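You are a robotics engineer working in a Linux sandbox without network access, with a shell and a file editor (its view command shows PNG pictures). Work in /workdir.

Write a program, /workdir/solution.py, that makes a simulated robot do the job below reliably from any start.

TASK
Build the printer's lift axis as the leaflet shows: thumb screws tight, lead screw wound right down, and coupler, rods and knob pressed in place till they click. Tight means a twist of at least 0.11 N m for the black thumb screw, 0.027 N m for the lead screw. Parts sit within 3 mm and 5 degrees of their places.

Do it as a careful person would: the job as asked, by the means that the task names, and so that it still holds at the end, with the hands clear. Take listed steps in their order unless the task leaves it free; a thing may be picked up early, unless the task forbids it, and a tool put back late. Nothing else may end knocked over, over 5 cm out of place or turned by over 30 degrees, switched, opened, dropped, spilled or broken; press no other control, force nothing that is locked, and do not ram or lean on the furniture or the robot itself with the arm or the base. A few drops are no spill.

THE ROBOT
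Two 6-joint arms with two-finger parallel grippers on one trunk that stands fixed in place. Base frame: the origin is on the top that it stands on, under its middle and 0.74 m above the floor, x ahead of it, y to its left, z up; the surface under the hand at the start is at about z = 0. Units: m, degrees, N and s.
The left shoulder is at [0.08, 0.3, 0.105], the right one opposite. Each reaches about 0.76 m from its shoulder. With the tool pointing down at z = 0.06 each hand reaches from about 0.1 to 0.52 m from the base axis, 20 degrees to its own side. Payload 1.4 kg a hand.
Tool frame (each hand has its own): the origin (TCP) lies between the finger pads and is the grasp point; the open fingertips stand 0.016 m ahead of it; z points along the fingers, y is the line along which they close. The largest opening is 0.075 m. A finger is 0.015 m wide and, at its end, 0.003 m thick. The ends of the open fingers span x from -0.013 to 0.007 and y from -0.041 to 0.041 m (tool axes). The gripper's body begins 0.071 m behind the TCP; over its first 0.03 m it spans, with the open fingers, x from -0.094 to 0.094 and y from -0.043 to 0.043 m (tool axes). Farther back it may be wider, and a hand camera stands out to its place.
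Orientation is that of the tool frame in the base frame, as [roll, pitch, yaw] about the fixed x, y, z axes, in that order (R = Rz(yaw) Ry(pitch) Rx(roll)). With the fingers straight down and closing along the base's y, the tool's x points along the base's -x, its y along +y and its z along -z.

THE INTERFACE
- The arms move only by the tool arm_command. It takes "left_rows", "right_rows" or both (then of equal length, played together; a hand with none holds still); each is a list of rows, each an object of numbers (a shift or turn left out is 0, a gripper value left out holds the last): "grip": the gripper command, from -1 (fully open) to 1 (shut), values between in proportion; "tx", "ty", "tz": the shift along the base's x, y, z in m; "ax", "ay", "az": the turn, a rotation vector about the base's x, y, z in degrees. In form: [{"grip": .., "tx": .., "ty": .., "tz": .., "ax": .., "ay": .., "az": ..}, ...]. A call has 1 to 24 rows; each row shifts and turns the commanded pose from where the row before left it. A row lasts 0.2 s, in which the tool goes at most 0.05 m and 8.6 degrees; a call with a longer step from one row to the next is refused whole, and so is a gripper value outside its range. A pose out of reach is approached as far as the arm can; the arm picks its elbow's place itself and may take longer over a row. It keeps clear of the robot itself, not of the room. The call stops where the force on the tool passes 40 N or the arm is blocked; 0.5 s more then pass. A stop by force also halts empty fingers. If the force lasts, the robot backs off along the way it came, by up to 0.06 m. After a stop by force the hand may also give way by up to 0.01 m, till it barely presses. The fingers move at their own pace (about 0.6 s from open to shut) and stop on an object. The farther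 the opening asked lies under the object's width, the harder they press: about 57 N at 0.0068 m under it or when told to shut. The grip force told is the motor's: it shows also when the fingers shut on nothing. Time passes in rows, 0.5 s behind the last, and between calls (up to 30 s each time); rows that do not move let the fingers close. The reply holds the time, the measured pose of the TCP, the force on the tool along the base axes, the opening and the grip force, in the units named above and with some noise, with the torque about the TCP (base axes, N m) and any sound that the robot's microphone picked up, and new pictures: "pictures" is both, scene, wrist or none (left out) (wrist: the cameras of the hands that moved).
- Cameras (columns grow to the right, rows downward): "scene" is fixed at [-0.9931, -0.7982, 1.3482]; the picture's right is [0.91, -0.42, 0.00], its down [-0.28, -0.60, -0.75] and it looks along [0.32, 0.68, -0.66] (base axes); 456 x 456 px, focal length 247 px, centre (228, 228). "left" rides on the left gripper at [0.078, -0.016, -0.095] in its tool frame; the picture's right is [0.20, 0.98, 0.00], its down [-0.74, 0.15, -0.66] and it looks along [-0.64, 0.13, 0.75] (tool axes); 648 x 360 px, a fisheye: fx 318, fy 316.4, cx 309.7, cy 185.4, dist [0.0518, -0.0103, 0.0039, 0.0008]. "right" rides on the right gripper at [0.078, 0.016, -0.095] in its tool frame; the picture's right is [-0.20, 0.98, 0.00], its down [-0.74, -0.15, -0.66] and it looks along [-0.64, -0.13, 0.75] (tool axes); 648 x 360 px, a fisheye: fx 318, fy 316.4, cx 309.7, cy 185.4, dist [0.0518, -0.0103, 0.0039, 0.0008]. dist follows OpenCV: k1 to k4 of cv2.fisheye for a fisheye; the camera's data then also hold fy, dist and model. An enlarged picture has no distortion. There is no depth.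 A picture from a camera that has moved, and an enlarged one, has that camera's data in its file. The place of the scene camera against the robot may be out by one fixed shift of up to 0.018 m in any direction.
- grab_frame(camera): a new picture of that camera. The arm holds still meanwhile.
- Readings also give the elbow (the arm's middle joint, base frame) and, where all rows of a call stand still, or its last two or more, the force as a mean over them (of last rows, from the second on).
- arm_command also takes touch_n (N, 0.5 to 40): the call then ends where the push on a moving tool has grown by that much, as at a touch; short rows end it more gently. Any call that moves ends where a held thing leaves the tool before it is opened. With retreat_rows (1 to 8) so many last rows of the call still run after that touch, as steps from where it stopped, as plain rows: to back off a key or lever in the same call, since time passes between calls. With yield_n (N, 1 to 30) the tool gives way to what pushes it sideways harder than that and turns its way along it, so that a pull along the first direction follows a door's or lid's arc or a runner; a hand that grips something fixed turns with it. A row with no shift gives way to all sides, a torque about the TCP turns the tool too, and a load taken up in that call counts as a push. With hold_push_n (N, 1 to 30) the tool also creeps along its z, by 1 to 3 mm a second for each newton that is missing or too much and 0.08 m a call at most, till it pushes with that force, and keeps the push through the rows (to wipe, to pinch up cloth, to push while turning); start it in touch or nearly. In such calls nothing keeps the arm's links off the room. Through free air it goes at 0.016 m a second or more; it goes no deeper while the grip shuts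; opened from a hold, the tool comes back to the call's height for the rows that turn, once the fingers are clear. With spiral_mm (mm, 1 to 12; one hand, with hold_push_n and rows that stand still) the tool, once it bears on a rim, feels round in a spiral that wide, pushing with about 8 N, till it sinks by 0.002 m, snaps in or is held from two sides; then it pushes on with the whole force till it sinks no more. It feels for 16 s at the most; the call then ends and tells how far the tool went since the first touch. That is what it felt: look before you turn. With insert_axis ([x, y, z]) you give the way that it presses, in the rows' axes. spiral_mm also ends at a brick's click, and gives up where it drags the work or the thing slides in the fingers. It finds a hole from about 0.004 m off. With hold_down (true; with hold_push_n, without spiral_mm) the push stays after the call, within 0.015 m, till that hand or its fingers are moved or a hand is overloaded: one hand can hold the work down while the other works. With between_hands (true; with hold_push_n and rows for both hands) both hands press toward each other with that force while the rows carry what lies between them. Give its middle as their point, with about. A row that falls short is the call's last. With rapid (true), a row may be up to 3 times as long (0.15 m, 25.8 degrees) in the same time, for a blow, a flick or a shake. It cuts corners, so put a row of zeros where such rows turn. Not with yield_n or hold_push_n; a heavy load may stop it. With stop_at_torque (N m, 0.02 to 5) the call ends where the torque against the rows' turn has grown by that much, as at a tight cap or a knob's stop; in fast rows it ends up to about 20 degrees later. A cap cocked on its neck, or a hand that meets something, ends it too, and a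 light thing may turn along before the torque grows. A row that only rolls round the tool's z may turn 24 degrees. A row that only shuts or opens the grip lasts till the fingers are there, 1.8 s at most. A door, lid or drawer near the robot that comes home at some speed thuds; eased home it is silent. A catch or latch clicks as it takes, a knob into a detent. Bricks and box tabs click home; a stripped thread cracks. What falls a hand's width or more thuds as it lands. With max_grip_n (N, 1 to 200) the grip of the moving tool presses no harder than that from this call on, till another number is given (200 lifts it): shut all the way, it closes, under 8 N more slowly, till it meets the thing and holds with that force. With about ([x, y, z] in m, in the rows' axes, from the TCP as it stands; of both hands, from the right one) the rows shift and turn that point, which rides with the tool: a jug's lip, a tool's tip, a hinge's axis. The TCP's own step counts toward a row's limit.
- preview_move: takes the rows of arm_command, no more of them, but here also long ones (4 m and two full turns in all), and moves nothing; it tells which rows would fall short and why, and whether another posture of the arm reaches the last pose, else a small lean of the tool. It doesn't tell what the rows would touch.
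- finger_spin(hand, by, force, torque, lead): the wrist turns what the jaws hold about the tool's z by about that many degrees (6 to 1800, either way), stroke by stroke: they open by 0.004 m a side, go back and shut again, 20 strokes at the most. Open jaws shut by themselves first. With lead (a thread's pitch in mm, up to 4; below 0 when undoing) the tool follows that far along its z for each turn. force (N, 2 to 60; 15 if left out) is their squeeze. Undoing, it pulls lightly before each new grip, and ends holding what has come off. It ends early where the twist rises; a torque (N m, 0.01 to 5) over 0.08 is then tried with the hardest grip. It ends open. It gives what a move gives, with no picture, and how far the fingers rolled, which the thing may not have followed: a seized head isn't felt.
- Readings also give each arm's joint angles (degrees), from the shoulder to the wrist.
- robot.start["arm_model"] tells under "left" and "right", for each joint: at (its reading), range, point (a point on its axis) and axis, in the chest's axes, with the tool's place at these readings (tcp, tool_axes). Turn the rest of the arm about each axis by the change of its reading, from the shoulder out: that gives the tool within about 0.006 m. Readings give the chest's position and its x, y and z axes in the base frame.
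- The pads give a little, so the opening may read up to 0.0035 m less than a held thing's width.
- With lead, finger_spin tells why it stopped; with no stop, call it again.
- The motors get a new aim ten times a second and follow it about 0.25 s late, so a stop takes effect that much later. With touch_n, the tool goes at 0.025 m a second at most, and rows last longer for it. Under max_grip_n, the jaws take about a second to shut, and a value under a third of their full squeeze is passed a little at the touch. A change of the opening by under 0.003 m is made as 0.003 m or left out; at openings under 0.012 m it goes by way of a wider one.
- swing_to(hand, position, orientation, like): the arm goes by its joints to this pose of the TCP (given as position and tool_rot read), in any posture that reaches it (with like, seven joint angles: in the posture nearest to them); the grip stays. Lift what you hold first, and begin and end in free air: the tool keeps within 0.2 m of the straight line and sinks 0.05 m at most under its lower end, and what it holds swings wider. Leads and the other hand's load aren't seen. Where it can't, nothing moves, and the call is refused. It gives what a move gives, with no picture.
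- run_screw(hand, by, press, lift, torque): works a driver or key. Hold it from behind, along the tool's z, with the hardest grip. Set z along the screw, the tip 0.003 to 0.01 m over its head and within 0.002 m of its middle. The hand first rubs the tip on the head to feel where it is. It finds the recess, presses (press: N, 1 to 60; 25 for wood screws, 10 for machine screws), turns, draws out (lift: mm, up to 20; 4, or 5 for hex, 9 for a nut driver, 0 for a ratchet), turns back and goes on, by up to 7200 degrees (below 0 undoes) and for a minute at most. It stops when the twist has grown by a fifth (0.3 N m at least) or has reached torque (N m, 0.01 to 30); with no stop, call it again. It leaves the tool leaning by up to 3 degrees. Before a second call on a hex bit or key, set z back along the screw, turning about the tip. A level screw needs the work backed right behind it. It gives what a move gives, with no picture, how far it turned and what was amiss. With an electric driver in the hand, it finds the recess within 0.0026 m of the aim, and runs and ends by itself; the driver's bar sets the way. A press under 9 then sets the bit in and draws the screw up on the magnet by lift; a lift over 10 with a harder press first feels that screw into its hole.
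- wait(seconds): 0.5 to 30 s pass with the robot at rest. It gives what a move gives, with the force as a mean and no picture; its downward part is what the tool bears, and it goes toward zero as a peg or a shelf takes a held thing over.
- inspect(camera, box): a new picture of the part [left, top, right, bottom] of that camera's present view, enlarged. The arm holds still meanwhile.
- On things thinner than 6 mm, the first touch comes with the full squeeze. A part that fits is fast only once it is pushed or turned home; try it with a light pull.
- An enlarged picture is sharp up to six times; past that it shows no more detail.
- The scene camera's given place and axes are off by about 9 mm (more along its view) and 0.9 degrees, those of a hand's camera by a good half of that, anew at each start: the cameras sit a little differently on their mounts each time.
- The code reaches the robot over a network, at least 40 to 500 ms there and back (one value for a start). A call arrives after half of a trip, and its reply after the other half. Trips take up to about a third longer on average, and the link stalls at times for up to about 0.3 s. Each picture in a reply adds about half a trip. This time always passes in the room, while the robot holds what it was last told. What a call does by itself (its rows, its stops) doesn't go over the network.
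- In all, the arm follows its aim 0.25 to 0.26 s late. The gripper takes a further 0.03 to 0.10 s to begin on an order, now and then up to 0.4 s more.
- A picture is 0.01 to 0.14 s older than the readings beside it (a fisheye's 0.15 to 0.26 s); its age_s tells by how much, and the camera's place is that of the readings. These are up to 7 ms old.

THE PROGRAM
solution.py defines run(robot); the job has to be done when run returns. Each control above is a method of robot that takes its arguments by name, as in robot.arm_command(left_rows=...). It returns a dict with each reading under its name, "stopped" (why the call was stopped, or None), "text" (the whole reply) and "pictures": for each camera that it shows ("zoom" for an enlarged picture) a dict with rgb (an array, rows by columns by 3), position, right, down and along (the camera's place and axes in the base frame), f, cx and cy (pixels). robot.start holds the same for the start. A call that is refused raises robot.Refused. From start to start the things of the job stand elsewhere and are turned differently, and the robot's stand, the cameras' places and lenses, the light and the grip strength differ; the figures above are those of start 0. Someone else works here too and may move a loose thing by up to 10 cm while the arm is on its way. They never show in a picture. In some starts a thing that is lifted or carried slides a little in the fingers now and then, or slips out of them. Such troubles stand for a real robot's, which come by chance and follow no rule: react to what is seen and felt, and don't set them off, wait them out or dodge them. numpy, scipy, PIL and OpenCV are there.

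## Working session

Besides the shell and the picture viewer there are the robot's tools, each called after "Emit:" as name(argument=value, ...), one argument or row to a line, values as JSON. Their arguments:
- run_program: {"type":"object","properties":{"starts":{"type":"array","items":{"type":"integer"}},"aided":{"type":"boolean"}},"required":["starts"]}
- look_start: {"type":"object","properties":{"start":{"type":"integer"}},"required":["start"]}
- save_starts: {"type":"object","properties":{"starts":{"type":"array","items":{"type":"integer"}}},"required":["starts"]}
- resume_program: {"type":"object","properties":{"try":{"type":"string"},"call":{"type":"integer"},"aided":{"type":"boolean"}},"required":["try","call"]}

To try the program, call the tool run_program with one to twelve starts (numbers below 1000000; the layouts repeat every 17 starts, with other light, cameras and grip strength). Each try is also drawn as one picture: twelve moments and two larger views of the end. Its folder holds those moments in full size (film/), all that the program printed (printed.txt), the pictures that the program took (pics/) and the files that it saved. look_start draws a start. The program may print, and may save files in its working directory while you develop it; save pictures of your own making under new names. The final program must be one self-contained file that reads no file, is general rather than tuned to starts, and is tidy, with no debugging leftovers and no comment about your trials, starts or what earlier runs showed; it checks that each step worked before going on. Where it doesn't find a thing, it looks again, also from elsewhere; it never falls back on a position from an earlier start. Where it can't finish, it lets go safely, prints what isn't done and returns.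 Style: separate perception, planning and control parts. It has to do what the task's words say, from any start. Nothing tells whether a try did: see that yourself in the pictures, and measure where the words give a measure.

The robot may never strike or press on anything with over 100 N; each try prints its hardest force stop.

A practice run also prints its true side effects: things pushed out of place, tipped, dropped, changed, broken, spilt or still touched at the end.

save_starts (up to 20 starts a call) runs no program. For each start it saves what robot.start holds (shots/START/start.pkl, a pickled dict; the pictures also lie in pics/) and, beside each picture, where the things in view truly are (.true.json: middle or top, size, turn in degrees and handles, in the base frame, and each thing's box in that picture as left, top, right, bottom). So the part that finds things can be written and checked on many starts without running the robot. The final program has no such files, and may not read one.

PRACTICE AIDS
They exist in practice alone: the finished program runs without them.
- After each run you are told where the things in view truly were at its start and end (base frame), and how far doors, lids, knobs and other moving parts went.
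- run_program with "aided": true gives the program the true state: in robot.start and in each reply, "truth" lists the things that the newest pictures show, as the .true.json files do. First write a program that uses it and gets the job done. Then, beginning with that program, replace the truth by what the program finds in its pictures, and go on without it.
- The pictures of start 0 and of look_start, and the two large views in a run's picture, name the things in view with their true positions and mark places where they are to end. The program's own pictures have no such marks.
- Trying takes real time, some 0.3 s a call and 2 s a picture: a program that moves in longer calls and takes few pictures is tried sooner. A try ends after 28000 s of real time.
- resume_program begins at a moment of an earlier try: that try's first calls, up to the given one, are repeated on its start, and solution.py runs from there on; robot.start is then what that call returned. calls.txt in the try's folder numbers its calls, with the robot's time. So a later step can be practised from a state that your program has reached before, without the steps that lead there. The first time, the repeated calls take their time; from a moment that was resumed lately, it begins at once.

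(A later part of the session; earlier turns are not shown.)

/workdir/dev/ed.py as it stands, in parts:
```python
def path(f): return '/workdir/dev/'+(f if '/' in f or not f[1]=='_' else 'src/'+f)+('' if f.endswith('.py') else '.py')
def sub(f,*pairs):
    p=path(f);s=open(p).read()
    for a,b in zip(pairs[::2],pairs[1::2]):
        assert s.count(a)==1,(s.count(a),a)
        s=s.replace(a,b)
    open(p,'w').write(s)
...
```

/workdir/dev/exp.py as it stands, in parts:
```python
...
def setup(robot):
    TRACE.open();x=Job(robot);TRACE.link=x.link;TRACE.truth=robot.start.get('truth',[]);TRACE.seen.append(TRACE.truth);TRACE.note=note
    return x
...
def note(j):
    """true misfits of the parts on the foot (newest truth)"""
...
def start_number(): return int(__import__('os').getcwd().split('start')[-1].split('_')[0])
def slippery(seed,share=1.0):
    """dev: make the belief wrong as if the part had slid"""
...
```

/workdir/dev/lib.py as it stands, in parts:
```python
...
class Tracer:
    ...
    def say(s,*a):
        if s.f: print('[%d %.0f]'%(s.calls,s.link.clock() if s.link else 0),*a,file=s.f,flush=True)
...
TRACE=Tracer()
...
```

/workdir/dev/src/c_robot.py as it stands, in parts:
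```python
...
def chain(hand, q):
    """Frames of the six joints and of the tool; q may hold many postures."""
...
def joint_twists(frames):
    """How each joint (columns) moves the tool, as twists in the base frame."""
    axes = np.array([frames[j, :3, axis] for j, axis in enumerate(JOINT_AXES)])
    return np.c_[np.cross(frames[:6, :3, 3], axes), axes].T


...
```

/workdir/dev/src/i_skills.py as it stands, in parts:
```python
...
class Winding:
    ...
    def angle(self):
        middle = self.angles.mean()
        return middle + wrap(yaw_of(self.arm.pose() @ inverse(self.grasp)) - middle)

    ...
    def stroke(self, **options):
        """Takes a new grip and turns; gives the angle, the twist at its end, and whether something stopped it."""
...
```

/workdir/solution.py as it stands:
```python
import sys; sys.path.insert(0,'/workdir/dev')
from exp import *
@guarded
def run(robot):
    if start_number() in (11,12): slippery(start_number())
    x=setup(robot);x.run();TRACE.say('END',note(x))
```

```bash
cd /workdir/dev; cat src/i_skills.py
```

```text
# Joint angles of the left arm, high above everything, from which its camera sees its side of the table.
SURVEY_POSTURES = np.array([[-24, -14, 93, 79, 15, -52], [-52, -26, 101, 77, 27, -58], [-28, 4, 68, 67, 28, -107],
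                            [10, -30, 96, 77, 11, -71], [45, -35, 113, 75, 43, -101], [65, -5, 99, 71, 37, -105],
                            [52, -1, 77, 83, -11, 103], [10, -36, 96, 82, -32, 105]], float)
UNSEEN = [Block(shift(0.3, 0, 0.09), (1, 1, 0.09)), Block(shift(0.68, 0, 0.14), (0.3, 1, 0.135))]


def pecks_for(name):
    """Small changes of a part's pose by which it is tried at a narrow place, in their order."""
    near, far = ([shift(radius * np.cos(a), radius * np.sin(a)) for a in np.radians([0, 180, 90, 270]) + radius / MM]
                 for radius in (1.3 * MM, 2.4 * MM))
    turns = [turn(Z, angle) for angle in (1.6, -1.6, 3, -3) if symmetry_of(name)]
    return [np.eye(4)] * 2 + turns[:2] + near + turns[2:] + far


def mirrored(hand, q):
    return q * [SIDE[hand], 1, 1, 1, SIDE[hand], SIDE[hand]]


class Hands:
    """What the two arms can do with the parts."""

    def __init__(self, link, belief, eyes, planner):
        self.link, self.belief, self.eyes, self.planner = link, belief, eyes, planner
        self.arms, self.hold = {hand: Arm(link, belief, hand) for hand in HANDS}, {}

    # ---- Getting about

    def travel(self, hand, q, berth=0.018):
        arm = self.arms[hand]
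        space = self.planner.space(hand)
        for share in (1.0, 0.55, 0.25):
            route = space.route(arm.joints(), q, share * berth)
            if route is not None:
                self.belief.trodden[hand] = [*self.belief.trodden[hand][-20:], arm.joints(), *route]
                for posture in route:
                    arm.follow([posture], min(0.6 if self.belief.held_by(hand) else 1.0, 2 * share), rest=int(np.array_equal(posture, q)))
                return
        self.belief.unlucky[hand].append(q)
        raise NoWay(f'the {hand} arm finds no free way')

    def rise(self, hand):
        """Lifts a hand from where it stands at the start, clear of what may be between its fingers."""
        arm = self.arms[hand]
        start = arm.pose()
        outward = start[:2, 3] - shoulder(hand)[:2]
        plane, far = on_table(*shoulder(hand)[:2], heading(outward)), norm(outward)
        facing = turn(Z, yaw_of(start @ DOWN) - heading(outward)) @ DOWN
        for reach, height, tilt, pace in ((far, 0.14, 3, 0.5), (far - 0.01, 0.23, 23, 1), (min(far, 0.2), 0.23, 23, 1)):
            if start[2, 3] < 0.2:
                arm.glide(plane @ shift(reach, 0, height) @ turn(Y, -tilt) @ facing, pace=pace, rest=0)

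    def assume(self, hand, posture):
        """Goes high above the table to a posture that is given for the left arm."""
        offsets = self.belief.errors[hand][0]
        q = np.clip(mirrored(hand, posture), LOWEST + offsets + 3, HIGHEST + offsets - 3)
        if np.abs(q - self.arms[hand].joints()).max() > 6:
            self.travel(hand, q, 0.025)

    def park(self, hand):
        self.assume(hand, PARKED)

    def approach(self, hand, poses):
        """Goes to the first of these tool poses, with the other arm out of the way of them all."""
        q = self.belief.solve(hand, np.array(poses))
        if np.isnan(q).any():
            raise Setback('a pose is out of reach')
        mine, other = self.planner.body(hand, q), self.planner.body(OTHER[hand])
        if (cdist(mine[0], other[0]) - mine[1][:, None] - other[1]).min() < 0.04:
            self.park(OTHER[hand])
        try:
            self.travel(hand, q[0])
        except NoWay:
            self.park(OTHER[hand])
            self.travel(hand, q[0])

    def take_post(self, hand, postures, costs):
        """Goes to the best of some postures that can be reached; tells whether there was one."""
        for best in np.argsort(costs)[:4]:
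            if self.planner.space(hand).route(self.arms[hand].joints(), postures[best]) is not None:
                self.travel(hand, postures[best])
                return True
        return False

    def watch(self, hand, target, others_postures, along=None):
        """Points a hand's camera at a spot, clear of where the other arm will work; tells whether it could."""
        self.open_wide(hand)
        for way in (along, None) if along is not None else (None,):
            if self.take_post(hand, *self.planner.lookouts(hand, target, (0.22, 0.28, 0.35, 0.43), (20, 32, 45, 58), others_postures, along=way)):
                self.open_wide(hand)
                return True
        return False

    # ---- Taking and leaving

    def open_to(self, hand, opening):
        if abs(self.arms[hand].opening() - opening) > 0.0025:
            self.arms[hand].grip(opening, 200)

    def open_wide(self, hand):
        """Gets empty fingers out of their camera's view, if there is room."""
        if self.planner.space(hand, opening=FULL_OPENING).clearance(self.arms[hand].joints())[0] > 0.008:
            self.open_to(hand, FULL_OPENING)

    def take(self, name, move):
        arm, lift = self.arms[move.hand], self.planner.lift_for(name)
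        self.grasp(name, move)
        arm.carry(WEIGHTS.get(kind_of(name), 0.2))
        arm.glide(moved(arm.pose(), lift * Z), pace=0.4)

    def grasp(self, name, move):
        hand, arm, hold, spin = move.hand, self.arms[move.hand], move.hold, move.spin
        for _ in range(4):
            self.belief.reframe(name, spin)
            planned, doubts = self.belief.pose(name) @ move.grasp, resting_doubts(name, self.belief.pose(name))
            self.approach(hand, [hold.backed(planned), planned])
            self.open_to(hand, hold.width + hold.spare)
            seen = self.eyes.track([hand], name, doubts)
            if seen is False:
                raise Missing(name)
            goal = self.belief.pose(name) @ move.grasp
            if norm(goal[:3, 3] - planned[:3, 3]) < 0.008 and angle_between(goal[:3, 1], planned[:3, 1]) < 10:
                break
            spin = self.planner.boldly(self.planner.respin, name, move)
            if spin is None:
                raise Setback(f'the {name} has moved')
        else:
            raise Setback(f'the {name} does not lie still')
        arm.glide(hold.backed(goal, 0.35), PINCH)
        if self.eyes.track([hand], name, doubts[:2] if is_lying(self.belief.pose(name)) or not seen else doubts[:1]) is False:
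            arm.glide(hold.backed(goal), PINCH)
            raise Missing(name)
        self.close_on(hand, name, hold, move.grasp)

    def close_on(self, hand, name, hold, grasp):
        arm, goal = self.arms[hand], self.belief.pose(name) @ grasp
        arm.glide(goal, PINCH, pace=0.15)
        arm.settle(goal, PINCH, 0.0007)
        arm.grip(0.0, 200)
        TRACE('gripped', name=name, w=arm.opening(), miss=(arm.miss(goal, PINCH) * 1e3).round(1))
        self.hold[hand] = hold
        if not self.holds(hand):
            self.open_to(hand, hold.width + hold.spare)
            arm.glide(hold.backed(goal), PINCH)
            raise Missing(name)
        self.belief.hang(name, hand)
        self.belief.reframe(name, grasp @ inverse(squared(grasp)))
        grasp = squared(grasp)
        self.belief.loosen(name, carried(grasp, spread([0.5, 2, 0.3], [2, 1, 2], PINCH)))
        self.belief.constrain(hand, name, inverse(grasp), np.linalg.inv(carried(grasp, spread([99, 0.25, 99], [0.3, 99, 0.3], PINCH))))

    def holds(self, hand):
        width = self.hold[hand].width
        return -min(0.0045, 0.6 * width) < self.arms[hand].opening() - width < 0.0012

    def let_go(self, hand, name, parent):
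        arm = self.arms[hand]
        arm.grip(self.hold[hand].width + SPARE_TO_LEAVE, 200)
        self.belief.hang(name, parent)
        arm.carry(0.0)
        arm.glide(self.hold[hand].backed(arm.pose()))

    def dropped(self, hand):
        """The part that has slipped out of a hand, if any."""
        name = self.belief.held_by(hand)
        if name:
            self.link.call('wait', seconds=1.0)
            if self.arms[hand].opening() < 0.5 * self.hold[hand].width:
                self.belief.hang(name, 'base')
                self.arms[hand].carry(0.0)
                return name
        return None


class NoWay(Setback):
    """An arm is hemmed in."""


class BadGrasp(Setback):
    """A part has to be set down and taken anew."""


class Missing(Setback):
    """A part is not where it was thought to be."""

    def __init__(self, name):
        super().__init__(f'the {name} is not where it was')
        self.name = name


def resting_doubts(name, pose):
    """By how much a part at rest may have shifted and turned about the vertical: a little, more, and more yet if it can roll."""
    if symmetry_of(name) or is_lying(pose):
        turns = np.array([0.02, 0.02, 1.0])
    else:
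        turns = np.array([0.5, 0.5, 0.02]) if kind_of(name) in ('rod', 'lead screw', 'screw') else np.full(3, 0.02)
    level = inverse(pose) @ frame(origin=apply(pose, heart_of(name)))
    doubts = [carried(level, spread([size, size, 0.05], turns * size)) for size in (1.0, 6.0)]
    if is_lying(pose) and not symmetry_of(name):
        doubts.append(carried(level @ turn(Z, heading(pose[:3, 2])), spread([6, 18, 0.05], turns * 14)))
    return doubts


class Fitting:
    """Brings one held part onto its seat, watched by both cameras."""

    def __init__(self, hands, hand, name, seat, in_place=False):
        self.hands, self.belief, self.eyes, self.link = hands, hands.belief, hands.eyes, hands.link
        self.hand, self.arm, self.name, self.seat = hand, hands.arms[hand], name, seat
        self.grasp, self.offset, self.cameras = inverse(self.belief.local[name]), np.eye(4), [hand]
        self.clicks = self.link.clicks
        if in_place:
            yaw = yaw_of(inverse(seat.pose) @ self.belief.relative(seat.parent, name)[0])
            self.goal, self.lowest = seat.pose @ turn(Z, yaw - (wrap(yaw, 360 / symmetry_of(name)) if symmetry_of(name) else 0)), 0.0
            return
        way = hands.planner.boldly(hands.planner.delivery, hand, name, seat, hands.hold[hand])
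        if way is None:
            raise BadGrasp(f'the {name} cannot reach its place in this grasp')
        self.goal, self.lowest = seat.pose @ way[1], way[2]

    def place(self, height=0.0):
        """The pose that the part is to have at some height over its seat, shifted as its guides are there."""
        pose, strays = moved(self.belief.pose(self.seat.parent) @ self.goal, height * Z), []
        for guide in self.seat.guides:
            level = np.clip(self.goal[2, 3] + height - SEATS[guide].pose[2, 3], 0, top_of(guide)[2])
            strays.append(apply(self.belief.pose(guide) - self.belief.pose('foot') @ SEATS[guide].pose, level * Z))
        return moved(pose, np.mean(strays, 0) * [1, 1, 0]) if strays else pose

    def tool(self, height):
        return self.place(height) @ self.offset @ inverse(self.belief.local[self.name])

    def tip(self):
        return self.belief.local[self.name][:3, 3]

    def height(self):
        return self.belief.pose(self.name)[2, 3] - self.place()[2, 3]

    def go(self, height, pace=0.4, **options):
        reply = self.arm.glide(self.tool(height), self.tip(), pace, **options)
        if not self.hands.holds(self.hand):
            raise Setback(f'the {self.name} is not in the fingers as it was')
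        return reply

    def arrive(self):
        stations = [self.tool(height) for height in (self.seat.top + HOVER, self.lowest)]
        stations.append(self.hands.hold[self.hand].backed(stations[-1]))
        target = self.place()[:3, 3] + (self.seat.top + 0.006) * Z
        along = stations[0][:3, 1] if is_long(self.name) else None
        postures = self.belief.solve(self.hand, np.array(stations))
        if self.seat.parent != 'base' and self.hands.watch(OTHER[self.hand], target, postures, along):
            self.cameras.append(OTHER[self.hand])
        self.hands.approach(self.hand, stations)

    def look(self, wary=False):
        """Measures the seat and the part; one that has slid far in the fingers is planned for anew."""
        parent, setbacks = self.seat.parent, len(self.belief.unlucky[self.hand])
        if parent != 'base' and self.eyes.track(self.cameras[::-1], parent, resting_doubts(parent, np.eye(4))) is False:
            raise Missing(parent)
        for guide in self.seat.guides:
            self.eyes.track(self.cameras, guide, [spread([0.2, 0.2, 0.05], [0.1, 0.1, 0.3 * bool(symmetry_of(guide))])])
        slides = [carried(self.grasp, spread([size, 0.15 * size, size], [0.2 * size, turned, 0.2 * size], PINCH)) for size, turned in ((0.7, 1.4), (3, 6))]
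        slides[1] += spread([0.1, 0.1, 10 if is_long(self.name) else 5], 0.1)
        sure = self.eyes.track_held(self.cameras[::-1] if is_long(self.name) else self.cameras, self.name, slides, wary or setbacks > 0)
        slide = self.grasp @ self.belief.local[self.name]
        if parent != 'base' and setbacks < 5 and not (sure and norm(slide[:3, 3]) < 0.006 and lean_of(slide) < 4):
            raise Setback(f'the {self.name} has slid in the fingers')

    def enter(self, entry):
        """Feels the part past a narrow place; a round one, which can't jam, is also given a light push."""
        depth = min(0.006, entry - self.lowest + 0.003)
        for attempt, offset in enumerate(pecks_for(self.name)):
            if attempt:
                self.go(entry + 0.005)
            if attempt < 2 and entry == self.seat.top or attempt == 1:
                self.look(attempt > 0)
            self.offset = offset
            self.go(entry + 0.004, 0.25)
            if self.arm.settle(self.tool(entry + 0.002), self.tip()) > 0.005:
                break
            for push in (0.0, 4.0) if attempt and not symmetry_of(self.name) else (0.0,):
                self.go(entry - depth, 0.12, push=push)
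                TRACE('enter', name=self.name, attempt=attempt, push=push, past=(entry - self.height()) * 1e3, F=self.link.force(self.hand))
                if self.height() < entry - min(0.003, entry - self.lowest - 0.001):
                    return
        raise Setback(f'the {self.name} does not go in')

    def lower(self):
        """Brings the part down to where it is let go; where that fails, it is drawn out again."""
        try:
            if not len(self.seat.entries):
                self.look()
                self.go(self.lowest + 0.006)
                self.arm.settle(self.tool(self.lowest + 0.004), self.tip())
            for entry in self.seat.entries[self.seat.entries > self.lowest]:
                self.enter(entry)
            floor = max(self.lowest, self.seat.rest)
            self.go(floor + 0.002, 0.3, push=0.0)
            self.go(floor - 0.002 * (self.lowest <= self.seat.rest), 0.15, push=0.0)
            TRACE('lowered', name=self.name, height=self.height() * 1e3, floor=floor * 1e3, F=self.link.force(self.hand), lat=(self.arm.miss(self.tool(floor), self.tip())[:2] * 1e3).round(1))
            aside = norm(self.arm.miss(self.tool(floor), self.tip())[:2]) * (self.seat.parent != 'base')
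            if self.height() > max(floor, self.seat.rest + self.seat.fall) + 0.006 or aside > 0.005:
                raise Setback(f'the {self.name} sticks above its place')
        except Setback:
            if self.hands.holds(self.hand):
                self.arm.glide(moved(self.arm.pose(), max(0.001, self.seat.top + HOVER - self.height()) * Z), pace=0.3)
            raise

    def stir(self):
        """Moves the part about on its seat by a little, and leaves it in the middle."""
        self.look()
        height = self.height()
        for self.offset in pecks_for(self.name)[1:8] + [np.eye(4)]:
            self.go(height, 0.2, push=0.0, rest=2)

    def clicked(self):
        return self.link.clicks > self.clicks

    def press(self):
        """Pushes harder step by step till the part clicks."""
        for push in np.arange(4, min(34, strongest_push(self.hand, self.arm.joints())), 3):
            if self.clicked() or self.go(self.height(), 0.25, push=push, rest=2)['stopped']:
                break
            TRACE('press', push=push, height=self.height() * 1e3, F=self.link.force(self.hand), lat=(self.arm.miss(self.tool(0), self.tip())[:2] * 1e3).round(1))
        self.go(self.height(), 0.4, push=0.0)

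    def release(self):
        """Lets the part go, and notes where it should now lie."""
        try:
            self.hands.let_go(self.hand, self.name, self.seat.parent)
        finally:
            pose = moved(self.goal, self.seat.rest * (not self.clicked()) * Z)
            doubt = spread([0.7, 0.7, 2], [1, 1, 0.01 + bool(symmetry_of(self.name))])
            self.belief.put(self.name, self.seat.parent, pose, doubt if self.seat.parent != 'base' else 4 * resting_doubts(self.name, pose)[0])


class Winding:
    """Turns a screw home stroke by stroke."""

    def __init__(self, hands, name):
        self.hands, self.belief, self.eyes, self.link = hands, hands.belief, hands.eyes, hands.link
        self.name, self.thread = name, SEATS[name].thread
        plan = hands.planner.strokes(name, SEATS[name])
        if plan is None:
            raise Setback(f'no hand can turn the {name}')
        self.hand, self.grasp, self.angles, self.door = plan
        self.arm, self.cameras, self.strokes = hands.arms[self.hand], [self.hand], 0
        self.opening = self.thread.hold.width + self.thread.hold.spare
        hands.hold[self.hand] = self.thread.hold

    def __enter__(self):
        stations = [self.thread.hold.backed(self.tool(self.door))] + [self.tool(angle) for angle in self.angles[::3]]
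        target = apply(self.tool(self.door), PINCH)
        if self.hands.watch(OTHER[self.hand], target, self.belief.solve(self.hand, np.array(stations))):
            self.cameras.append(OTHER[self.hand])
        self.hands.approach(self.hand, stations)
        self.hands.open_to(self.hand, self.opening)
        self.look()
        self.arm.glide(self.tool(self.door), PINCH)
        return self

    def __exit__(self, *_):
        self.hands.open_to(self.hand, self.opening)
        self.swing(self.door)
        self.arm.glide(self.thread.hold.backed(self.arm.pose()))

    def height(self):
        return self.hands.planner.misfit(self.name)[0][2]

    def tool(self, angle, sunk=0.0):
        above = max(0.0, self.height() - self.thread.follow) + sunk
        pinch = apply(self.grasp, PINCH)[2] * Z
        return frame(origin=apply(self.belief.pose(self.name), pinch - above * Z) - pinch) @ turn(Z, angle) @ self.grasp

    def angle(self):
        middle = self.angles.mean()
        return middle + wrap(yaw_of(self.arm.pose() @ inverse(self.grasp)) - middle)

    def look(self):
        if self.eyes.track(self.cameras, 'foot', resting_doubts('foot', np.eye(4))) is False:
            raise Missing('foot')
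        doubts = [spread([0.05, 0.05, size], 0.01) for size in ((0.01,) if is_long(self.name) else (0.6, 4.0))]
        if self.eyes.track(self.cameras, self.name, doubts) is False:
            raise Missing(self.name)

    def arc(self, end):
        start = self.angle()
        return np.linspace(start, end, 2 + int(abs(end - start) / 10))[1:]

    def swing(self, end):
        self.arm.follow(self.arm.postures([self.tool(angle) for angle in self.arc(end)]))

    def stroke(self, **options):
        """Takes a new grip and turns; gives the angle, the twist at its end, and whether something stopped it."""
        self.swing(self.angles[0])
        self.strokes += 1
        if self.strokes % 3 == 0:
            self.look()
        self.arm.settle(self.tool(self.angles[0]), PINCH, 0.0008, 3)
        self.arm.grip(0.0, self.thread.squeeze)
        if not self.hands.holds(self.hand):
            raise Missing(self.name)
        start, angles = self.angle(), self.arc(self.angles[-1])
        sinks = np.minimum(self.thread.pitch * (start - angles) / 360, max(0.0, self.height() + 0.001))
        reply = self.arm.follow(self.arm.postures([self.tool(*aim) for aim in zip(angles, sinks)]), 0.9, push=0.5, **options)
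        turned, twist = start - self.angle(), self.link.readings[self.hand + '_moment'][2]
        self.belief.reframe(self.name, shift(z=-min(sinks[-1], self.thread.pitch * turned / 360)))
        TRACE('stroke', name=self.name, height=self.height() * 1e3, turned=turned, twist=twist, F=self.link.force(self.hand), miss=(self.arm.miss(self.tool(self.angle()), PINCH) * 1e3).round(1))
        self.arm.glide(self.tool(self.angle() + 2), PINCH, push=0.0, rest=0)
        self.arm.grip(self.opening, 200)
        return turned, twist, reply['stopped']

    def degrees_left(self):
        return 360 * max(0.0, self.height()) / self.thread.pitch

    def till_stopped(self, times):
        """Winds till the twist has ended so many strokes in a row early, the last one at once if it is to be tight."""
        allowance, stops, arc = 1.5 * self.degrees_left() + 2000, 0, np.ptp(self.angles)
        while allowance > 0:
            turned, _, stopped = self.stroke(stop_at_torque=self.thread.twist)
            stops, allowance = stops + 1 if stopped and turned < 0.85 * arc else 0, allowance - max(turned, 60)
            if stops >= times + 3 or stops >= times and self.height() < 0.002 and (times == 1 or turned < 15):
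                return
        raise Setback(f'the {self.name} does not come tight')

    def till_slipping(self):
        """Winds all the way down and on, with the fingers slipping on the screw, which they do at more than its twist."""
        left = self.degrees_left() + 420
        while left > 0:
            left -= max(self.stroke()[0], 20)


def seat_at(x, y, z, yaw=0.0):
    return shift(x * MM, y * MM, z * MM) @ turn(Z, yaw)


THUMB_THREAD = Thread(0.8, Hold(17, (28, 29.5), spare=9), squeeze=45, twist=0.15, follow=6)
LEAD_THREAD = Thread(8, Hold(8, (128, 120, 112, 104), spare=14, way_out=SIDEWAYS), squeeze=30, twist=0.04)
SEATS = {
    'motor': Seat(seat_at(0, 0, 8), [20]),
    'strap': Seat(seat_at(0, 0, 46, 90), [22, 2], ['motor']),
    'screw 1': Seat(seat_at(0, POST_Y, 36.7), [17.5], ['strap'], rest=5.3, fall=5, thread=THUMB_THREAD),
    'screw 2': Seat(seat_at(0, -POST_Y, 36.7), [17.5], ['strap'], rest=5.3, fall=5, thread=THUMB_THREAD),
    'coupler': Seat(seat_at(0, 0, 57.5), [10.5], ['motor'], rest=2, push=16),
    'rod 1': Seat(seat_at(ROD_X, 0, 8), [20], rest=2, push=20),
    'rod 2': Seat(seat_at(-ROD_X, 0, 8), [20], rest=2, push=20),
    'sleeve 1': Seat(seat_at(ROD_X, 0, 28), [150], ['rod 1'], fall=46),
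    'sleeve 2': Seat(seat_at(-ROD_X, 0, 28), [150], ['rod 2'], fall=46),
    'carriage': Seat(seat_at(0, 0, 88), [90], ['rod 1', 'rod 2'], fall=46),
    'bushing 1': Seat(seat_at(ROD_X, 0, 89), [89], ['rod 1'], rest=15, fall=10),
    'bushing 2': Seat(seat_at(-ROD_X, 0, 89), [89], ['rod 2'], rest=15, fall=10),
    'lead screw': Seat(seat_at(0, 0, 70.5), [37.5], ['carriage'], rest=32, thread=LEAD_THREAD),
    'top block': Seat(seat_at(0, 0, 166), [39.5, 12], ['rod 1', 'rod 2', 'lead screw'], fall=5),
    'knob': Seat(seat_at(0, 0, 193.5), [12], ['lead screw'], rest=2, push=16),
}
```

```bash
cd /workdir/dev; cat src/j_job.py src/h_control.py
```

```text
# ======================================================================================
# The job
# ======================================================================================

TRIES = 14
MISHAPS = (Setback, ArithmeticError, LookupError, ValueError)


class Job:
    """The steps of the leaflet, each checked and tried again after a setback."""

    def __init__(self, robot):
        self.belief = Belief()
        self.link = Link(robot, self.belief)
        self.eyes, self.planner = Eyes(self.link, self.belief), Planner(self.link, self.belief)
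        self.hands = Hands(self.link, self.belief, self.eyes, self.planner)
        self.finder = Finder(self.hands)
        self.cameras, self.clicked, self.lost = [], set(), []
        self.steps = [('find the parts', self.finder.survey), ('turn the foot into reach', self.ready_foot)]
        for name in SEATS:
            self.steps.append((f'fit the {name}', self.fit, name))
            if name == 'screw 2':
                self.steps += [('run screw 1 in', self.tighten, 'screw 1', 1), ('tighten screw 2', self.tighten, 'screw 2', 3),
                               ('tighten screw 1', self.tighten, 'screw 1', 3)]
            if name == 'bushing 2':
                self.steps.append(('seat the bushings', self.seat_bushings, 'bushing 1', 'bushing 2'))
            if name == 'lead screw':
                self.steps.append(('wind the lead screw down', self.wind_down, name))

    def run(self):
        try:
            while self.steps:
                TRACE('step', title=self.steps[0][0], job=self)
                self.persist(*self.steps[0][1:])
                self.steps.pop(0)
            print('The lift axis is built.')
        except MISHAPS as mishap:
            print(f'Stopped, as {mishap}. Not done:', ', '.join(step[0] for step in self.steps))
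        self.withdraw()

    # ---- Setbacks

    def persist(self, action, *arguments):
        mishap, self.belief.unlucky = None, {hand: [] for hand in HANDS}
        for attempt in range(TRIES):
            try:
                if mishap:
                    self.recover(mishap, attempt)
                return action(*arguments)
            except MISHAPS as new:
                mishap = new
                TRACE('mishap', error=new)
                for hand in HANDS:
                    self.belief.unlucky[hand].append(self.belief.true_joints(hand))
        raise mishap

    def recover(self, mishap, attempt):
        """Finds what has been dropped or moved, and sets a part down whose grasp does not serve."""
        for hand in HANDS:
            self.hands.arms[hand].find_aim()
            name = self.hands.dropped(hand)
            if name:
                self.note_fall(name)
                self.hands.open_to(hand, self.hands.hold[hand].width + SPARE_TO_LEAVE)
        if isinstance(mishap, Missing):
            self.lost.append(mishap.name)
        while self.lost:
            self.finder.refind(self.lost[0])
            self.lost = [name for name in self.lost if name != self.lost[0]]
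        if isinstance(mishap, BadGrasp) or attempt % 3 == 0:
            for hand in HANDS:
                self.set_down(hand)

    def note_fall(self, name):
        """A part that slips out right above its seat is first looked for there."""
        self.lost.append(name)
        if name in SEATS:
            seat, pose = SEATS[name], self.belief.relative('foot', name)[0]
            if norm((pose - seat.pose)[:2, 3]) < 0.006:
                self.belief.put(name, 'foot', moved(seat.pose, seat.rest * Z), spread([0.7, 0.7, 2], 1))

    def set_down(self, hand):
        name = self.belief.held_by(hand)
        if name:
            seat = self.planner.boldly(self.planner.refuge, hand, name, self.hands.hold[hand])
            if seat is None:
                raise Setback(f'there is no place to set the {name} down')
            self.put(hand, name, seat)

    def withdraw(self):
        """Empties the hands and takes them clear of the work."""
        for action, hand in itertools.product((self.set_down, self.hands.park), HANDS):
            try:
                self.hands.arms[hand].find_aim()
                self.hands.dropped(hand)
                action(hand)
            except MISHAPS as mishap:
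                print(f'The {hand} hand is not clear, as {mishap}.')

    # ---- Steps

    def ready_foot(self):
        """Shifts and turns the foot a little where the hands could not reach all seats."""
        hand = self.belief.parent['foot']
        if hand in HANDS:
            self.set_down(hand)
        site, takes = self.planner.foot_site(), self.planner.takes('foot', self.belief.pose('foot'), hold_of('foot'))
        move = site is not None and self.planner.direct('foot', takes, Seat(site, parent='base'))
        TRACE('site', site=site is not None and (site[:2, 3].round(3), round(yaw_of(site))), move=move and move.cost)
        if move:
            self.hands.take('foot', move)
            self.put(move.hand, 'foot', move.seat)
            if not self.finder.sight('foot'):
                raise Missing('foot')

    def fit(self, name):
        seat = SEATS[name]
        if name not in self.belief.local:
            raise Missing(name)
        if not self.sits(name):
            self.clicked.discard(name)
            self.put(self.fetch(name), name, seat)
            self.check(name)
        if seat.push and name not in self.clicked:
            self.work_on(name)
            self.check(name)
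            if name not in self.clicked:
                raise Setback(f'the {name} does not click')

    def sits(self, name):
        """Whether a part lies on its seat as it should before it is pressed or wound."""
        if self.belief.parent[name] != 'foot':
            return False
        off, angle = self.planner.misfit(name)
        loose = name not in self.clicked and SEATS[name].rest > 0
        return norm(off[:2]) < 0.003 + 0.004 * loose and -0.004 < off[2] < 0.003 + SEATS[name].rest * loose and angle < 4 + 3 * loose

    def check(self, name):
        seen = (kind_of(name) == 'bushing' and self.has_sunk(name) or self.eyes.track(self.cameras, name, SEATED_DOUBTS)
                or self.finder.sight(name, SEATED_DOUBTS))
        TRACE('check', name=name, seen=seen, off=self.planner.misfit(name)[0] * 1e3, angle=self.planner.misfit(name)[1])
        if not seen:
            raise Missing(name)
        if name == 'coupler' and name not in self.clicked:
            self.finder.tell_ends(name)
        if not self.sits(name):
            raise Setback(f'the {name} does not sit in its place')

    def has_sunk(self, name):
        """Whether a part is seen right down in its seat."""
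        before = self.belief.snapshot()
        self.belief.put(name, 'foot', SEATS[name].pose, spread(0.8, [1, 1, 0.01]))
        if self.eyes.track(self.cameras, name, SEATED_DOUBTS[:1]):
            return True
        self.belief.go_back(before)
        return False

    def fetch(self, name):
        """Gets a part into a hand that can bring it to its seat; gives that hand."""
        for _ in range(4):
            if self.belief.parent[name] in HANDS:
                return self.belief.parent[name]
            move = self.planner.boldly(self.planner.handier, name)
            part, move = (name, move) if move else self.planner.clearing(name) or (name, None)
            if move is None:
                raise Missing(name)
            TRACE('move', name=part, hand=move.hand, cost=move.cost, tilt=180 - lean_of(move.grasp), pinch=apply(move.grasp, PINCH), relay=move.seat is not SEATS[name] and move.seat.pose[:3, 3].round(3).tolist())
            self.hands.take(part, move)
            if move.seat is not SEATS[name]:
                self.put(move.hand, part, move.seat)
        raise Setback(f'the {name} does not come into a good grasp')

    def put(self, hand, name, seat):
        fitting = Fitting(self.hands, hand, name, seat)
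        fitting.arrive()
        fitting.lower()
        self.finish(fitting)

    def work_on(self, name):
        """Takes hold of a part on its seat, to press or stir it."""
        move = self.planner.boldly(self.planner.pressing, name, SEATS[name])
        if move is None:
            raise Setback(f'no hand can take hold of the {name}')
        TRACE('pressing', name=name, hand=move.hand, cost=move.cost, tilt=180 - lean_of(move.grasp), pinch=apply(move.grasp, PINCH))
        self.hands.grasp(name, move)
        self.finish(Fitting(self.hands, move.hand, name, SEATS[name], in_place=True), stir=not SEATS[name].push)

    def finish(self, fitting, stir=False):
        try:
            if stir:
                fitting.stir()
            if fitting.seat.push:
                fitting.press()
        finally:
            if fitting.seat.push and fitting.clicked():
                self.clicked.add(fitting.name)
            self.cameras = fitting.cameras
            fitting.release()

    def tighten(self, name, stops):
        self.fit(name)
        with Winding(self.hands, name) as winding:
            winding.till_stopped(stops)
        self.cameras = winding.cameras
        self.belief.loosen(name, spread([0.1, 0.1, 1.5], 0.1))
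        self.check(name)
        if winding.height() > 0.003:
            raise Setback(f'the {name} has stopped short of the strap')

    def seat_bushings(self, *names):
        """A bushing that has come to lie on the rim of its hole drops in when the carriage is stirred."""
        for _ in range(3):
            for name in names:
                self.fit(name)
            if all(self.planner.misfit(name)[0][2] < 0.003 for name in names):
                return
            self.work_on('carriage')
            for name in names:
                self.check(name)
        raise Setback('a bushing does not drop into the carriage')

    def wind_down(self, name):
        self.fit(name)
        allowed = 0.003 if self.planner.misfit(name)[0][2] < 0.003 else 0.0012
        with Winding(self.hands, name) as winding:
            winding.till_slipping()
        if not self.finder.gauge(name, winding.cameras[::-1]):
            raise Setback(f'the thread of the {name} is not to be seen')
        if winding.height() > allowed:
            raise Setback(f'the {name} has stopped short of its place')
        self.belief.put(name, 'foot', SEATS[name].pose, spread(0.3, 0.1))


def run(robot):
    Job(robot).run()


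# ======================================================================================
# Control
# ======================================================================================

class Setback(Exception):
    """Something did not go as planned; the step may be tried again."""


class Link:
    """Talks to the robot and keeps its newest readings."""

    def __init__(self, robot, belief):
        self.robot, self.belief = robot, belief
        self.readings, self.clicks = {}, 0
        self.take(robot.start)

    def take(self, reply):
        self.readings.update(reply)
        self.clicks += any(line.startswith('heard') and ('snap' in line or 'click' in line) for line in reply['text'].splitlines())
        for hand in HANDS:
            if hand + '_position' in reply:
                q = solve_joints(hand, self.read_pose(hand))
                coarse = joints_of(hand, reply[hand + '_joint angles'])
                self.belief.note_joints(hand, q if np.abs(q - coarse).max() < 0.5 else coarse)
        return reply

    def call(self, control, **arguments):
        try:
            reply = getattr(self.robot, control)(**arguments)
        except self.robot.Refused as refusal:
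            self.belief.shyness = min(0.015, self.belief.shyness + 0.005 * ('body' in str(refusal)))
            raise Setback(f'{control} was refused: {refusal}') from refusal
        TRACE('call', control=control, arguments=arguments, reply=reply)
        return self.take(reply)

    def picture(self, hand, box=None):
        if box is None:
            return self.call('grab_frame', camera=hand)['pictures'][hand]
        return self.call('inspect', camera=hand, box=box)['pictures']['zoom']

    def read_pose(self, hand):
        axes = Rotation.from_euler('xyz', self.readings[hand + '_tool_rot'], degrees=True).as_matrix()
        return frame(axes, self.readings[hand + '_position'])

    def opening(self, hand):
        return self.readings[hand + '_gripper_width']

    def force(self, hand):
        return np.array(self.readings[hand + '_wrist_force'])

    def clock(self):
        return self.readings['clock']


def row_between(A, B):
    shift_, turn_ = B[:3, 3] - A[:3, 3], np.degrees(to_twist(frame(B[:3, :3] @ A[:3, :3].T))[3:])
    return dict(zip(('tx', 'ty', 'tz', 'ax', 'ay', 'az'), map(float, np.r_[shift_, turn_])))


def grip_for(opening):
    return float(np.clip(1 - opening / 0.0378, -1, 1)) if opening < FULL_OPENING - 0.001 else -1.0


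class Arm:
    """Moves one hand to true poses.

    The joints are springs with friction, so each is aimed ahead by its slack and by what the load
    and the wanted push bend it."""

    USUAL_SLACK = np.array([0.2, 0.3, 0.45, 0.38, 0.36, 0.4])
    USUAL_TRAIL = np.array([0.0, 0.17, -0.3, 0.12, -0.1, 0.0])

    def __init__(self, link, belief, hand):
        self.link, self.belief, self.hand = link, belief, hand
        self.aim = belief.reading[hand].copy()
        self.trail, self.slack = self.USUAL_TRAIL.copy(), self.USUAL_SLACK.copy()
        self.weight, self.push, self.astray = 0.0, 0.0, False

    def joints(self):
        return self.belief.true_joints(self.hand)

    def pose(self):
        return self.belief.pose(self.hand)

    def opening(self):
        return self.link.opening(self.hand)

    def carry(self, weight):
        self.weight = self.belief.load[self.hand] = weight

    def send(self, aims, grip=None, rest=0, **options):
        """Plays one row for each aim of the joints; gives the last reply."""
        poses = tool_at(self.hand, np.vstack([self.aim, aims]))
        rows = [row_between(A, B) for A, B in zip(poses, poses[1:])] + [{} for _ in range(rest)]
        if grip is not None:
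            rows[0]['grip'] = grip
        for first in range(0, len(rows), 24):
            reply = self.link.call('arm_command', **{self.hand + '_rows': rows[first:first + 24]}, **options)
            if 'out of reach' in reply['text']:
                self.find_aim()
                return {**reply, 'stopped': 'a pose was out of reach'}
            if reply['stopped']:
                self.lose_aim()
                return reply
        self.aim = aims[-1].copy()
        return reply

    def lose_aim(self):
        self.aim, self.push = self.belief.reading[self.hand].copy(), 0.0
        self.belief.load[self.hand] = self.weight

    def find_aim(self):
        """Sets the motors' aim to where the arm stands; if the robot refuses that here, it is done after the next move."""
        self.lose_aim()
        place, orientation, joints = (self.link.readings[self.hand + key] for key in ('_position', '_tool_rot', '_joint angles'))
        try:
            self.link.call('swing_to', hand=self.hand, position=place, orientation=orientation, like=joints)
            self.astray = False
        except Setback:
            self.astray = True

    def follow(self, path, pace=1.0, grip=None, rest=1, push=None, twist=0.0, **options):
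        """Goes through true postures from where the arm stands.

        A push (N, downward) is given where the hand touches something, a twist (N m) turns it about the vertical."""
        path = np.vstack([self.joints(), path])
        start = self.belief.reading[self.hand]
        fine = np.linspace(0, len(path) - 1, max(40, 4 * len(path)))
        path = np.c_[tuple(np.interp(fine, np.arange(len(path)), joint) for joint in path.T)]
        ahead = path[np.minimum(np.arange(len(path)) + 10, len(path) - 1)]
        behind = path[np.maximum(np.arange(len(path)) - (30 if len(fine) == 40 else 10), 0)]
        way = np.where(np.abs(ahead - behind) > 0.025, np.sign(ahead - behind), 0.0)
        pushes = np.interp(np.arange(len(path)), [0, 39], [self.push, push or 0.0])
        self.push = push or 0.0
        self.belief.load[self.hand] = self.weight - self.push
        readings = self.belief.readings_for(self.hand, path, np.where(way == 0, self.belief.play[self.hand], way))
        bend = yielding(self.hand, path, self.weight - pushes)
        bend -= twist * joint_twists(chain(self.hand, path[-1]))[5] / STIFFNESS
        aims = np.clip(readings + self.trail + way * self.slack - bend, LOWEST - [0, 0, 20, 0, 0, 0], HIGHEST)
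        reply = self.send(self.paced(aims, pace), grip, rest, **options)
        if push is None:
            if reply['stopped']:
                raise Setback(f'the {self.hand} arm stopped: {reply["stopped"]}')
            if self.astray:
                self.find_aim()
            else:
                self.learn_friction(way[-1], self.belief.reading[self.hand] - start, readings[-1] - start)
        return reply

    def paced(self, aims, pace):
        """Picks the aims that make rows of even length, with a gentle start and end."""
        aims = np.vstack([np.linspace(self.aim, aims[0], 12), aims[1:]])
        poses = tool_at(self.hand, aims)
        steps = np.linalg.norm(np.diff(poses[:, :3, 3], axis=0), axis=1) / 0.042
        turns = np.linalg.norm(np.diff(poses[:, :3, :3], axis=0), axis=(1, 2)) / np.sqrt(2) / np.radians(7.4)
        rows = np.r_[0, np.cumsum(np.maximum(steps, turns) / pace + 1e-9)]
        count = int(np.ceil(rows[-1]))
        lengths = np.r_[0.6, np.ones(count - 1), 0.4] if rows[-1] > 0.6 else np.ones(1)
        marks = np.cumsum(lengths) / lengths.sum() * rows[-1]
        return np.c_[tuple(np.interp(marks, rows, joint) for joint in aims.T)]

    def learn_friction(self, way, went, asked):
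        short = np.clip(asked - went, -0.7, 0.7)
        stuck = np.abs(went) < 0.05
        short = np.where(stuck, way * np.minimum(np.abs(asked), 0.15), short)
        self.trail = np.clip(self.trail + 0.3 * short, self.USUAL_TRAIL - 1.2, self.USUAL_TRAIL + 1.2)
        self.slack = np.clip(self.slack + 0.05 * way * short, 0.3 * self.USUAL_SLACK, 2 * self.USUAL_SLACK)

    def line(self, goal, point=(0, 0, 0)):
        """Postures that carry a point of the tool straight to where it lies at the goal pose."""
        at = shift(*point)
        A, B = self.pose() @ at, goal @ at
        twist = to_twist(inverse(A) @ B)
        count = 1 + int(max(norm(twist[:3]) / 0.006, np.degrees(norm(twist[3:])) / 3))
        return self.postures([between(A, B, share) @ inverse(at) for share in np.arange(1, count + 1) / count])

    def postures(self, poses):
        path = self.belief.solve(self.hand, np.array(poses))
        beyond = np.maximum(LOWEST - path, path - HIGHEST) + self.belief.errors[self.hand][0] * np.sign(-path)
        if not (beyond < 3).all() or np.abs(np.diff(np.vstack([self.joints(), path]), axis=0)).max() > 40:
            raise Setback('a pose is out of reach')
        return path

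    def glide(self, goal, point=(0, 0, 0), pace=0.5, **options):
        return self.follow(self.line(goal, point), pace, **options)

    def miss(self, goal, point):
        return apply(self.pose(), point) - apply(goal, point)

    def settle(self, goal, point=(0, 0, 0), within=0.0005, tries=10):
        """Corrects the pose till a point of the tool is over its place; gives the sideways miss, inf if the tool is held up."""
        for attempt in range(tries):
            miss = self.miss(goal, point)
            TRACE('settle', miss=(miss * 1e3).round(1), dq=(self.joints() - self.belief.solve(self.hand, goal)).round(2))
            if attempt > 1 and miss[2] > 0.005:
                return np.inf
            if norm(miss * [1, 1, 0.4]) < within * (1 + 0.1 * attempt) and norm(to_twist(inverse(goal) @ self.pose())[3:]) < 0.015:
                break
            self.glide(goal, point, rest=0)
        TRACE('settled', q=self.belief.reading[self.hand], F=self.link.force(self.hand))
        return norm(self.miss(goal, point)[:2])

    def grip(self, opening, force=None):
        limit = {} if force is None else {'max_grip_n': force}
        return self.link.call('arm_command', **{self.hand + '_rows': [{'grip': grip_for(opening)}]}, **limit)
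```

```bash
cd /workdir/dev; grep -n "twist" src/*.py | grep -v to_twist | cut -c1-170; grep -n -A12 "^class Thread" src/*.py; cat ed.py
```

```text
src/a_geometry.py:71:def from_twist(d):
src/a_geometry.py:93:    """Carries a twist from the axes of T into those of its parent."""
src/a_geometry.py:101:    """Covariance of a twist from its standard deviations in mm and in degrees about a point."""
src/a_geometry.py:107:    """The covariance of a twist of T, in the axes of its parent."""
src/c_robot.py:56:def joint_twists(frames):
src/c_robot.py:57:    """How each joint (columns) moves the tool, as twists in the base frame."""
src/d_edges.py:181:    """Pixels and normals of the samples, and how a twist of the part and a swelling of its outline move them along these."""
src/d_edges.py:195:    """A part's pose in the camera, the information on its twist, and the share of edges found."""
src/d_edges.py:228:            starts += best_twists(places, score, pitch, outline.weight, J, covariance, blur, rng)
src/d_edges.py:232:        T = T @ from_twist(d)
src/d_edges.py:240:def best_twists(places, score, pitch, weight, J, covariance, blur, rng):
src/d_edges.py:241:    """The most promising of many random twists."""
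src/d_edges.py:247:    twists = draws @ np.linalg.cholesky(covariance).T
src/d_edges.py:248:    columns = np.clip(np.rint(twists @ J[rows].T / pitch).astype(int) + score.shape[1] // 2, 0, score.shape[1] - 1)
src/d_edges.py:250:    return list(twists[np.argsort(-merit)[:8]])
src/d_edges.py:254:    """Alternates between choosing an edge for each sample and solving for the twist."""
src/e_belief.py:97:            J[:, self.slots[name]] = np.hstack([joint_twists(frames) * f for f in factors])
src/e_belief.py:112:        """The pose of b in a, with its Jacobian and covariance as a twist in b's axes."""
src/e_belief.py:154:    def absorb(self, J, prior, twist, information):
src/e_belief.py:155:        """Takes in a relative pose that evidence has moved by twist from a prior of that spread."""
src/e_belief.py:157:        step = cross @ np.linalg.solve(prior, twist)
src/e_belief.py:164:                self.local[name] = self.local[name] @ from_twist(step[slot])
src/f_eyes.py:124:        surprise = float(np.sqrt(twist @ np.linalg.solve(prior, twist)))
src/f_eyes.py:131:            self.belief.absorb(J, prior, twist, cap)
src/f_eyes.py:171:            fit = self.trial(hand, name, view, outline_at, from_twist(axes @ (np.sqrt(np.abs(sizes)) * draw)), doubt / 4)
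src/g_tgrasp.py:104:    """A thread's pitch in mm, how it is held and squeezed (N) for winding, and the twist (N m) that it is given.
src/g_tgrasp.py:108:    def __init__(self, pitch, hold, squeeze, twist, follow=0):
src/g_tgrasp.py:109:        self.pitch, self.hold, self.squeeze, self.twist, self.follow = pitch * MM, hold, squeeze, twist, follow * MM
src/h_control.py:124:    def follow(self, path, pace=1.0, grip=None, rest=1, push=None, twist=0.0, **options):
src/h_control.py:127:        A push (N, downward) is given where the hand touches something, a twist (N m) turns it about the vertical."""
src/h_control.py:140:        bend -= twist * joint_twists(chain(self.hand, path[-1]))[5] / STIFFNESS
src/h_control.py:176:        count = 1 + int(max(norm(twist[:3]) / 0.006, np.degrees(norm(twist[3:])) / 3))
src/i_skills.py:395:        """Takes a new grip and turns; gives the angle, the twist at its end, and whether something stopped it."""
src/i_skills.py:407:        turned, twist = start - self.angle(), self.link.readings[self.hand + '_moment'][2]
src/i_skills.py:409:        TRACE('stroke', name=self.name, height=self.height() * 1e3, turned=turned, twist=twist, F=self.link.force(self.hand), miss=(self.arm.miss(self
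src/i_skills.py:412:        return turned, twist, reply['stopped']
src/i_skills.py:418:        """Winds till the twist has ended so many strokes in a row early, the last one at once if it is to be tight."""
src/i_skills.py:421:            turned, _, stopped = self.stroke(stop_at_torque=self.thread.twist)
src/i_skills.py:428:        """Winds all the way down and on, with the fingers slipping on the screw, which they do at more than its twist."""
src/i_skills.py:438:THUMB_THREAD = Thread(0.8, Hold(17, (28, 29.5), spare=9), squeeze=45, twist=0.15, follow=6)
src/i_skills.py:439:LEAD_THREAD = Thread(8, Hold(8, (128, 120, 112, 104), spare=14, way_out=SIDEWAYS), squeeze=30, twist=0.04)
src/g_tgrasp.py:103:class Thread:
src/g_tgrasp.py-104-    """A thread's pitch in mm, how it is held and squeezed (N) for winding, and the twist (N m) that it is given.
src/g_tgrasp.py-105-
src/g_tgrasp.py-106-    The fingers follow the sinking screw over its last so many mm."""
src/g_tgrasp.py-107-
src/g_tgrasp.py-108-    def __init__(self, pitch, hold, squeeze, twist, follow=0):
src/g_tgrasp.py-109-        self.pitch, self.hold, self.squeeze, self.twist, self.follow = pitch * MM, hold, squeeze, twist, follow * MM
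src/g_tgrasp.py-110-
src/g_tgrasp.py-111-
src/g_tgrasp.py-112-class Move:
src/g_tgrasp.py-113-    """A planned way to take a part: by which hand, under which spin of the part, and where it will be left."""
src/g_tgrasp.py-114-
src/g_tgrasp.py-115-    def __init__(self, cost, hand, hold, grasp, spin, seat):
def path(f): return '/workdir/dev/'+(f if '/' in f or not f[1]=='_' else 'src/'+f)+('' if f.endswith('.py') else '.py')
def sub(f,*pairs):
    p=path(f);s=open(p).read()
    for a,b in zip(pairs[::2],pairs[1::2]):
        assert s.count(a)==1,(s.count(a),a)
        s=s.replace(a,b)
    open(p,'w').write(s)
def cut(f,a,b,new):
    p=path(f);s=open(p).read()
    assert s.count(a)==1,(s.count(a),a)
    i=s.index(a);j=s.index(b,i+1) if b else len(s);open(p,'w').write(s[:i]+new+s[j:])
```

```bash
cd /workdir/dev; cat > e1.py <<'EOF'
from ed import *
sub('h_control',"push=None, twist=0.0, **options):","push=None, **options):",
"A push (N, downward) is given where the hand touches something, a twist (N m) turns it about the vertical.","A push (N, downward) is given where the hand touches something.",
"        bend -= twist * joint_twists(chain(self.hand, path[-1]))[5] / STIFFNESS\n","")
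sub('g_tgrasp',"and the twist (N m) that it is given.","and the twist (N m) that ends a stroke.","squeeze, twist, follow=0):","squeeze, twist=None, follow=0):")
sub('i_skills',"gives the angle, the twist at its end, and whether","gives the angle, and whether",
"turned, twist = start - self.angle(), self.link.readings[self.hand + '_moment'][2]","turned = start - self.angle()",
"twist=twist, F","twist=self.link.readings[self.hand + '_moment'][2], F",
"return turned, twist, reply['stopped']","return turned, reply['stopped']",
"turned, _, stopped = self","turned, stopped = self",
"squeeze=30, twist=0.04)","squeeze=30)")
EOF
python3 e1.py; cat > harness.py <<'EOF'
import sys; sys.path.insert(0,'/workdir/dev')
from exp import *
@guarded
def run(robot):
    if start_number() in (12,14): slippery(start_number(),0.5)
    x=setup(robot);x.run();TRACE.say('END',note(x))
EOF
cp harness.py ../solution.py; python3 -c "import exp"
```

```text
(no output)
```

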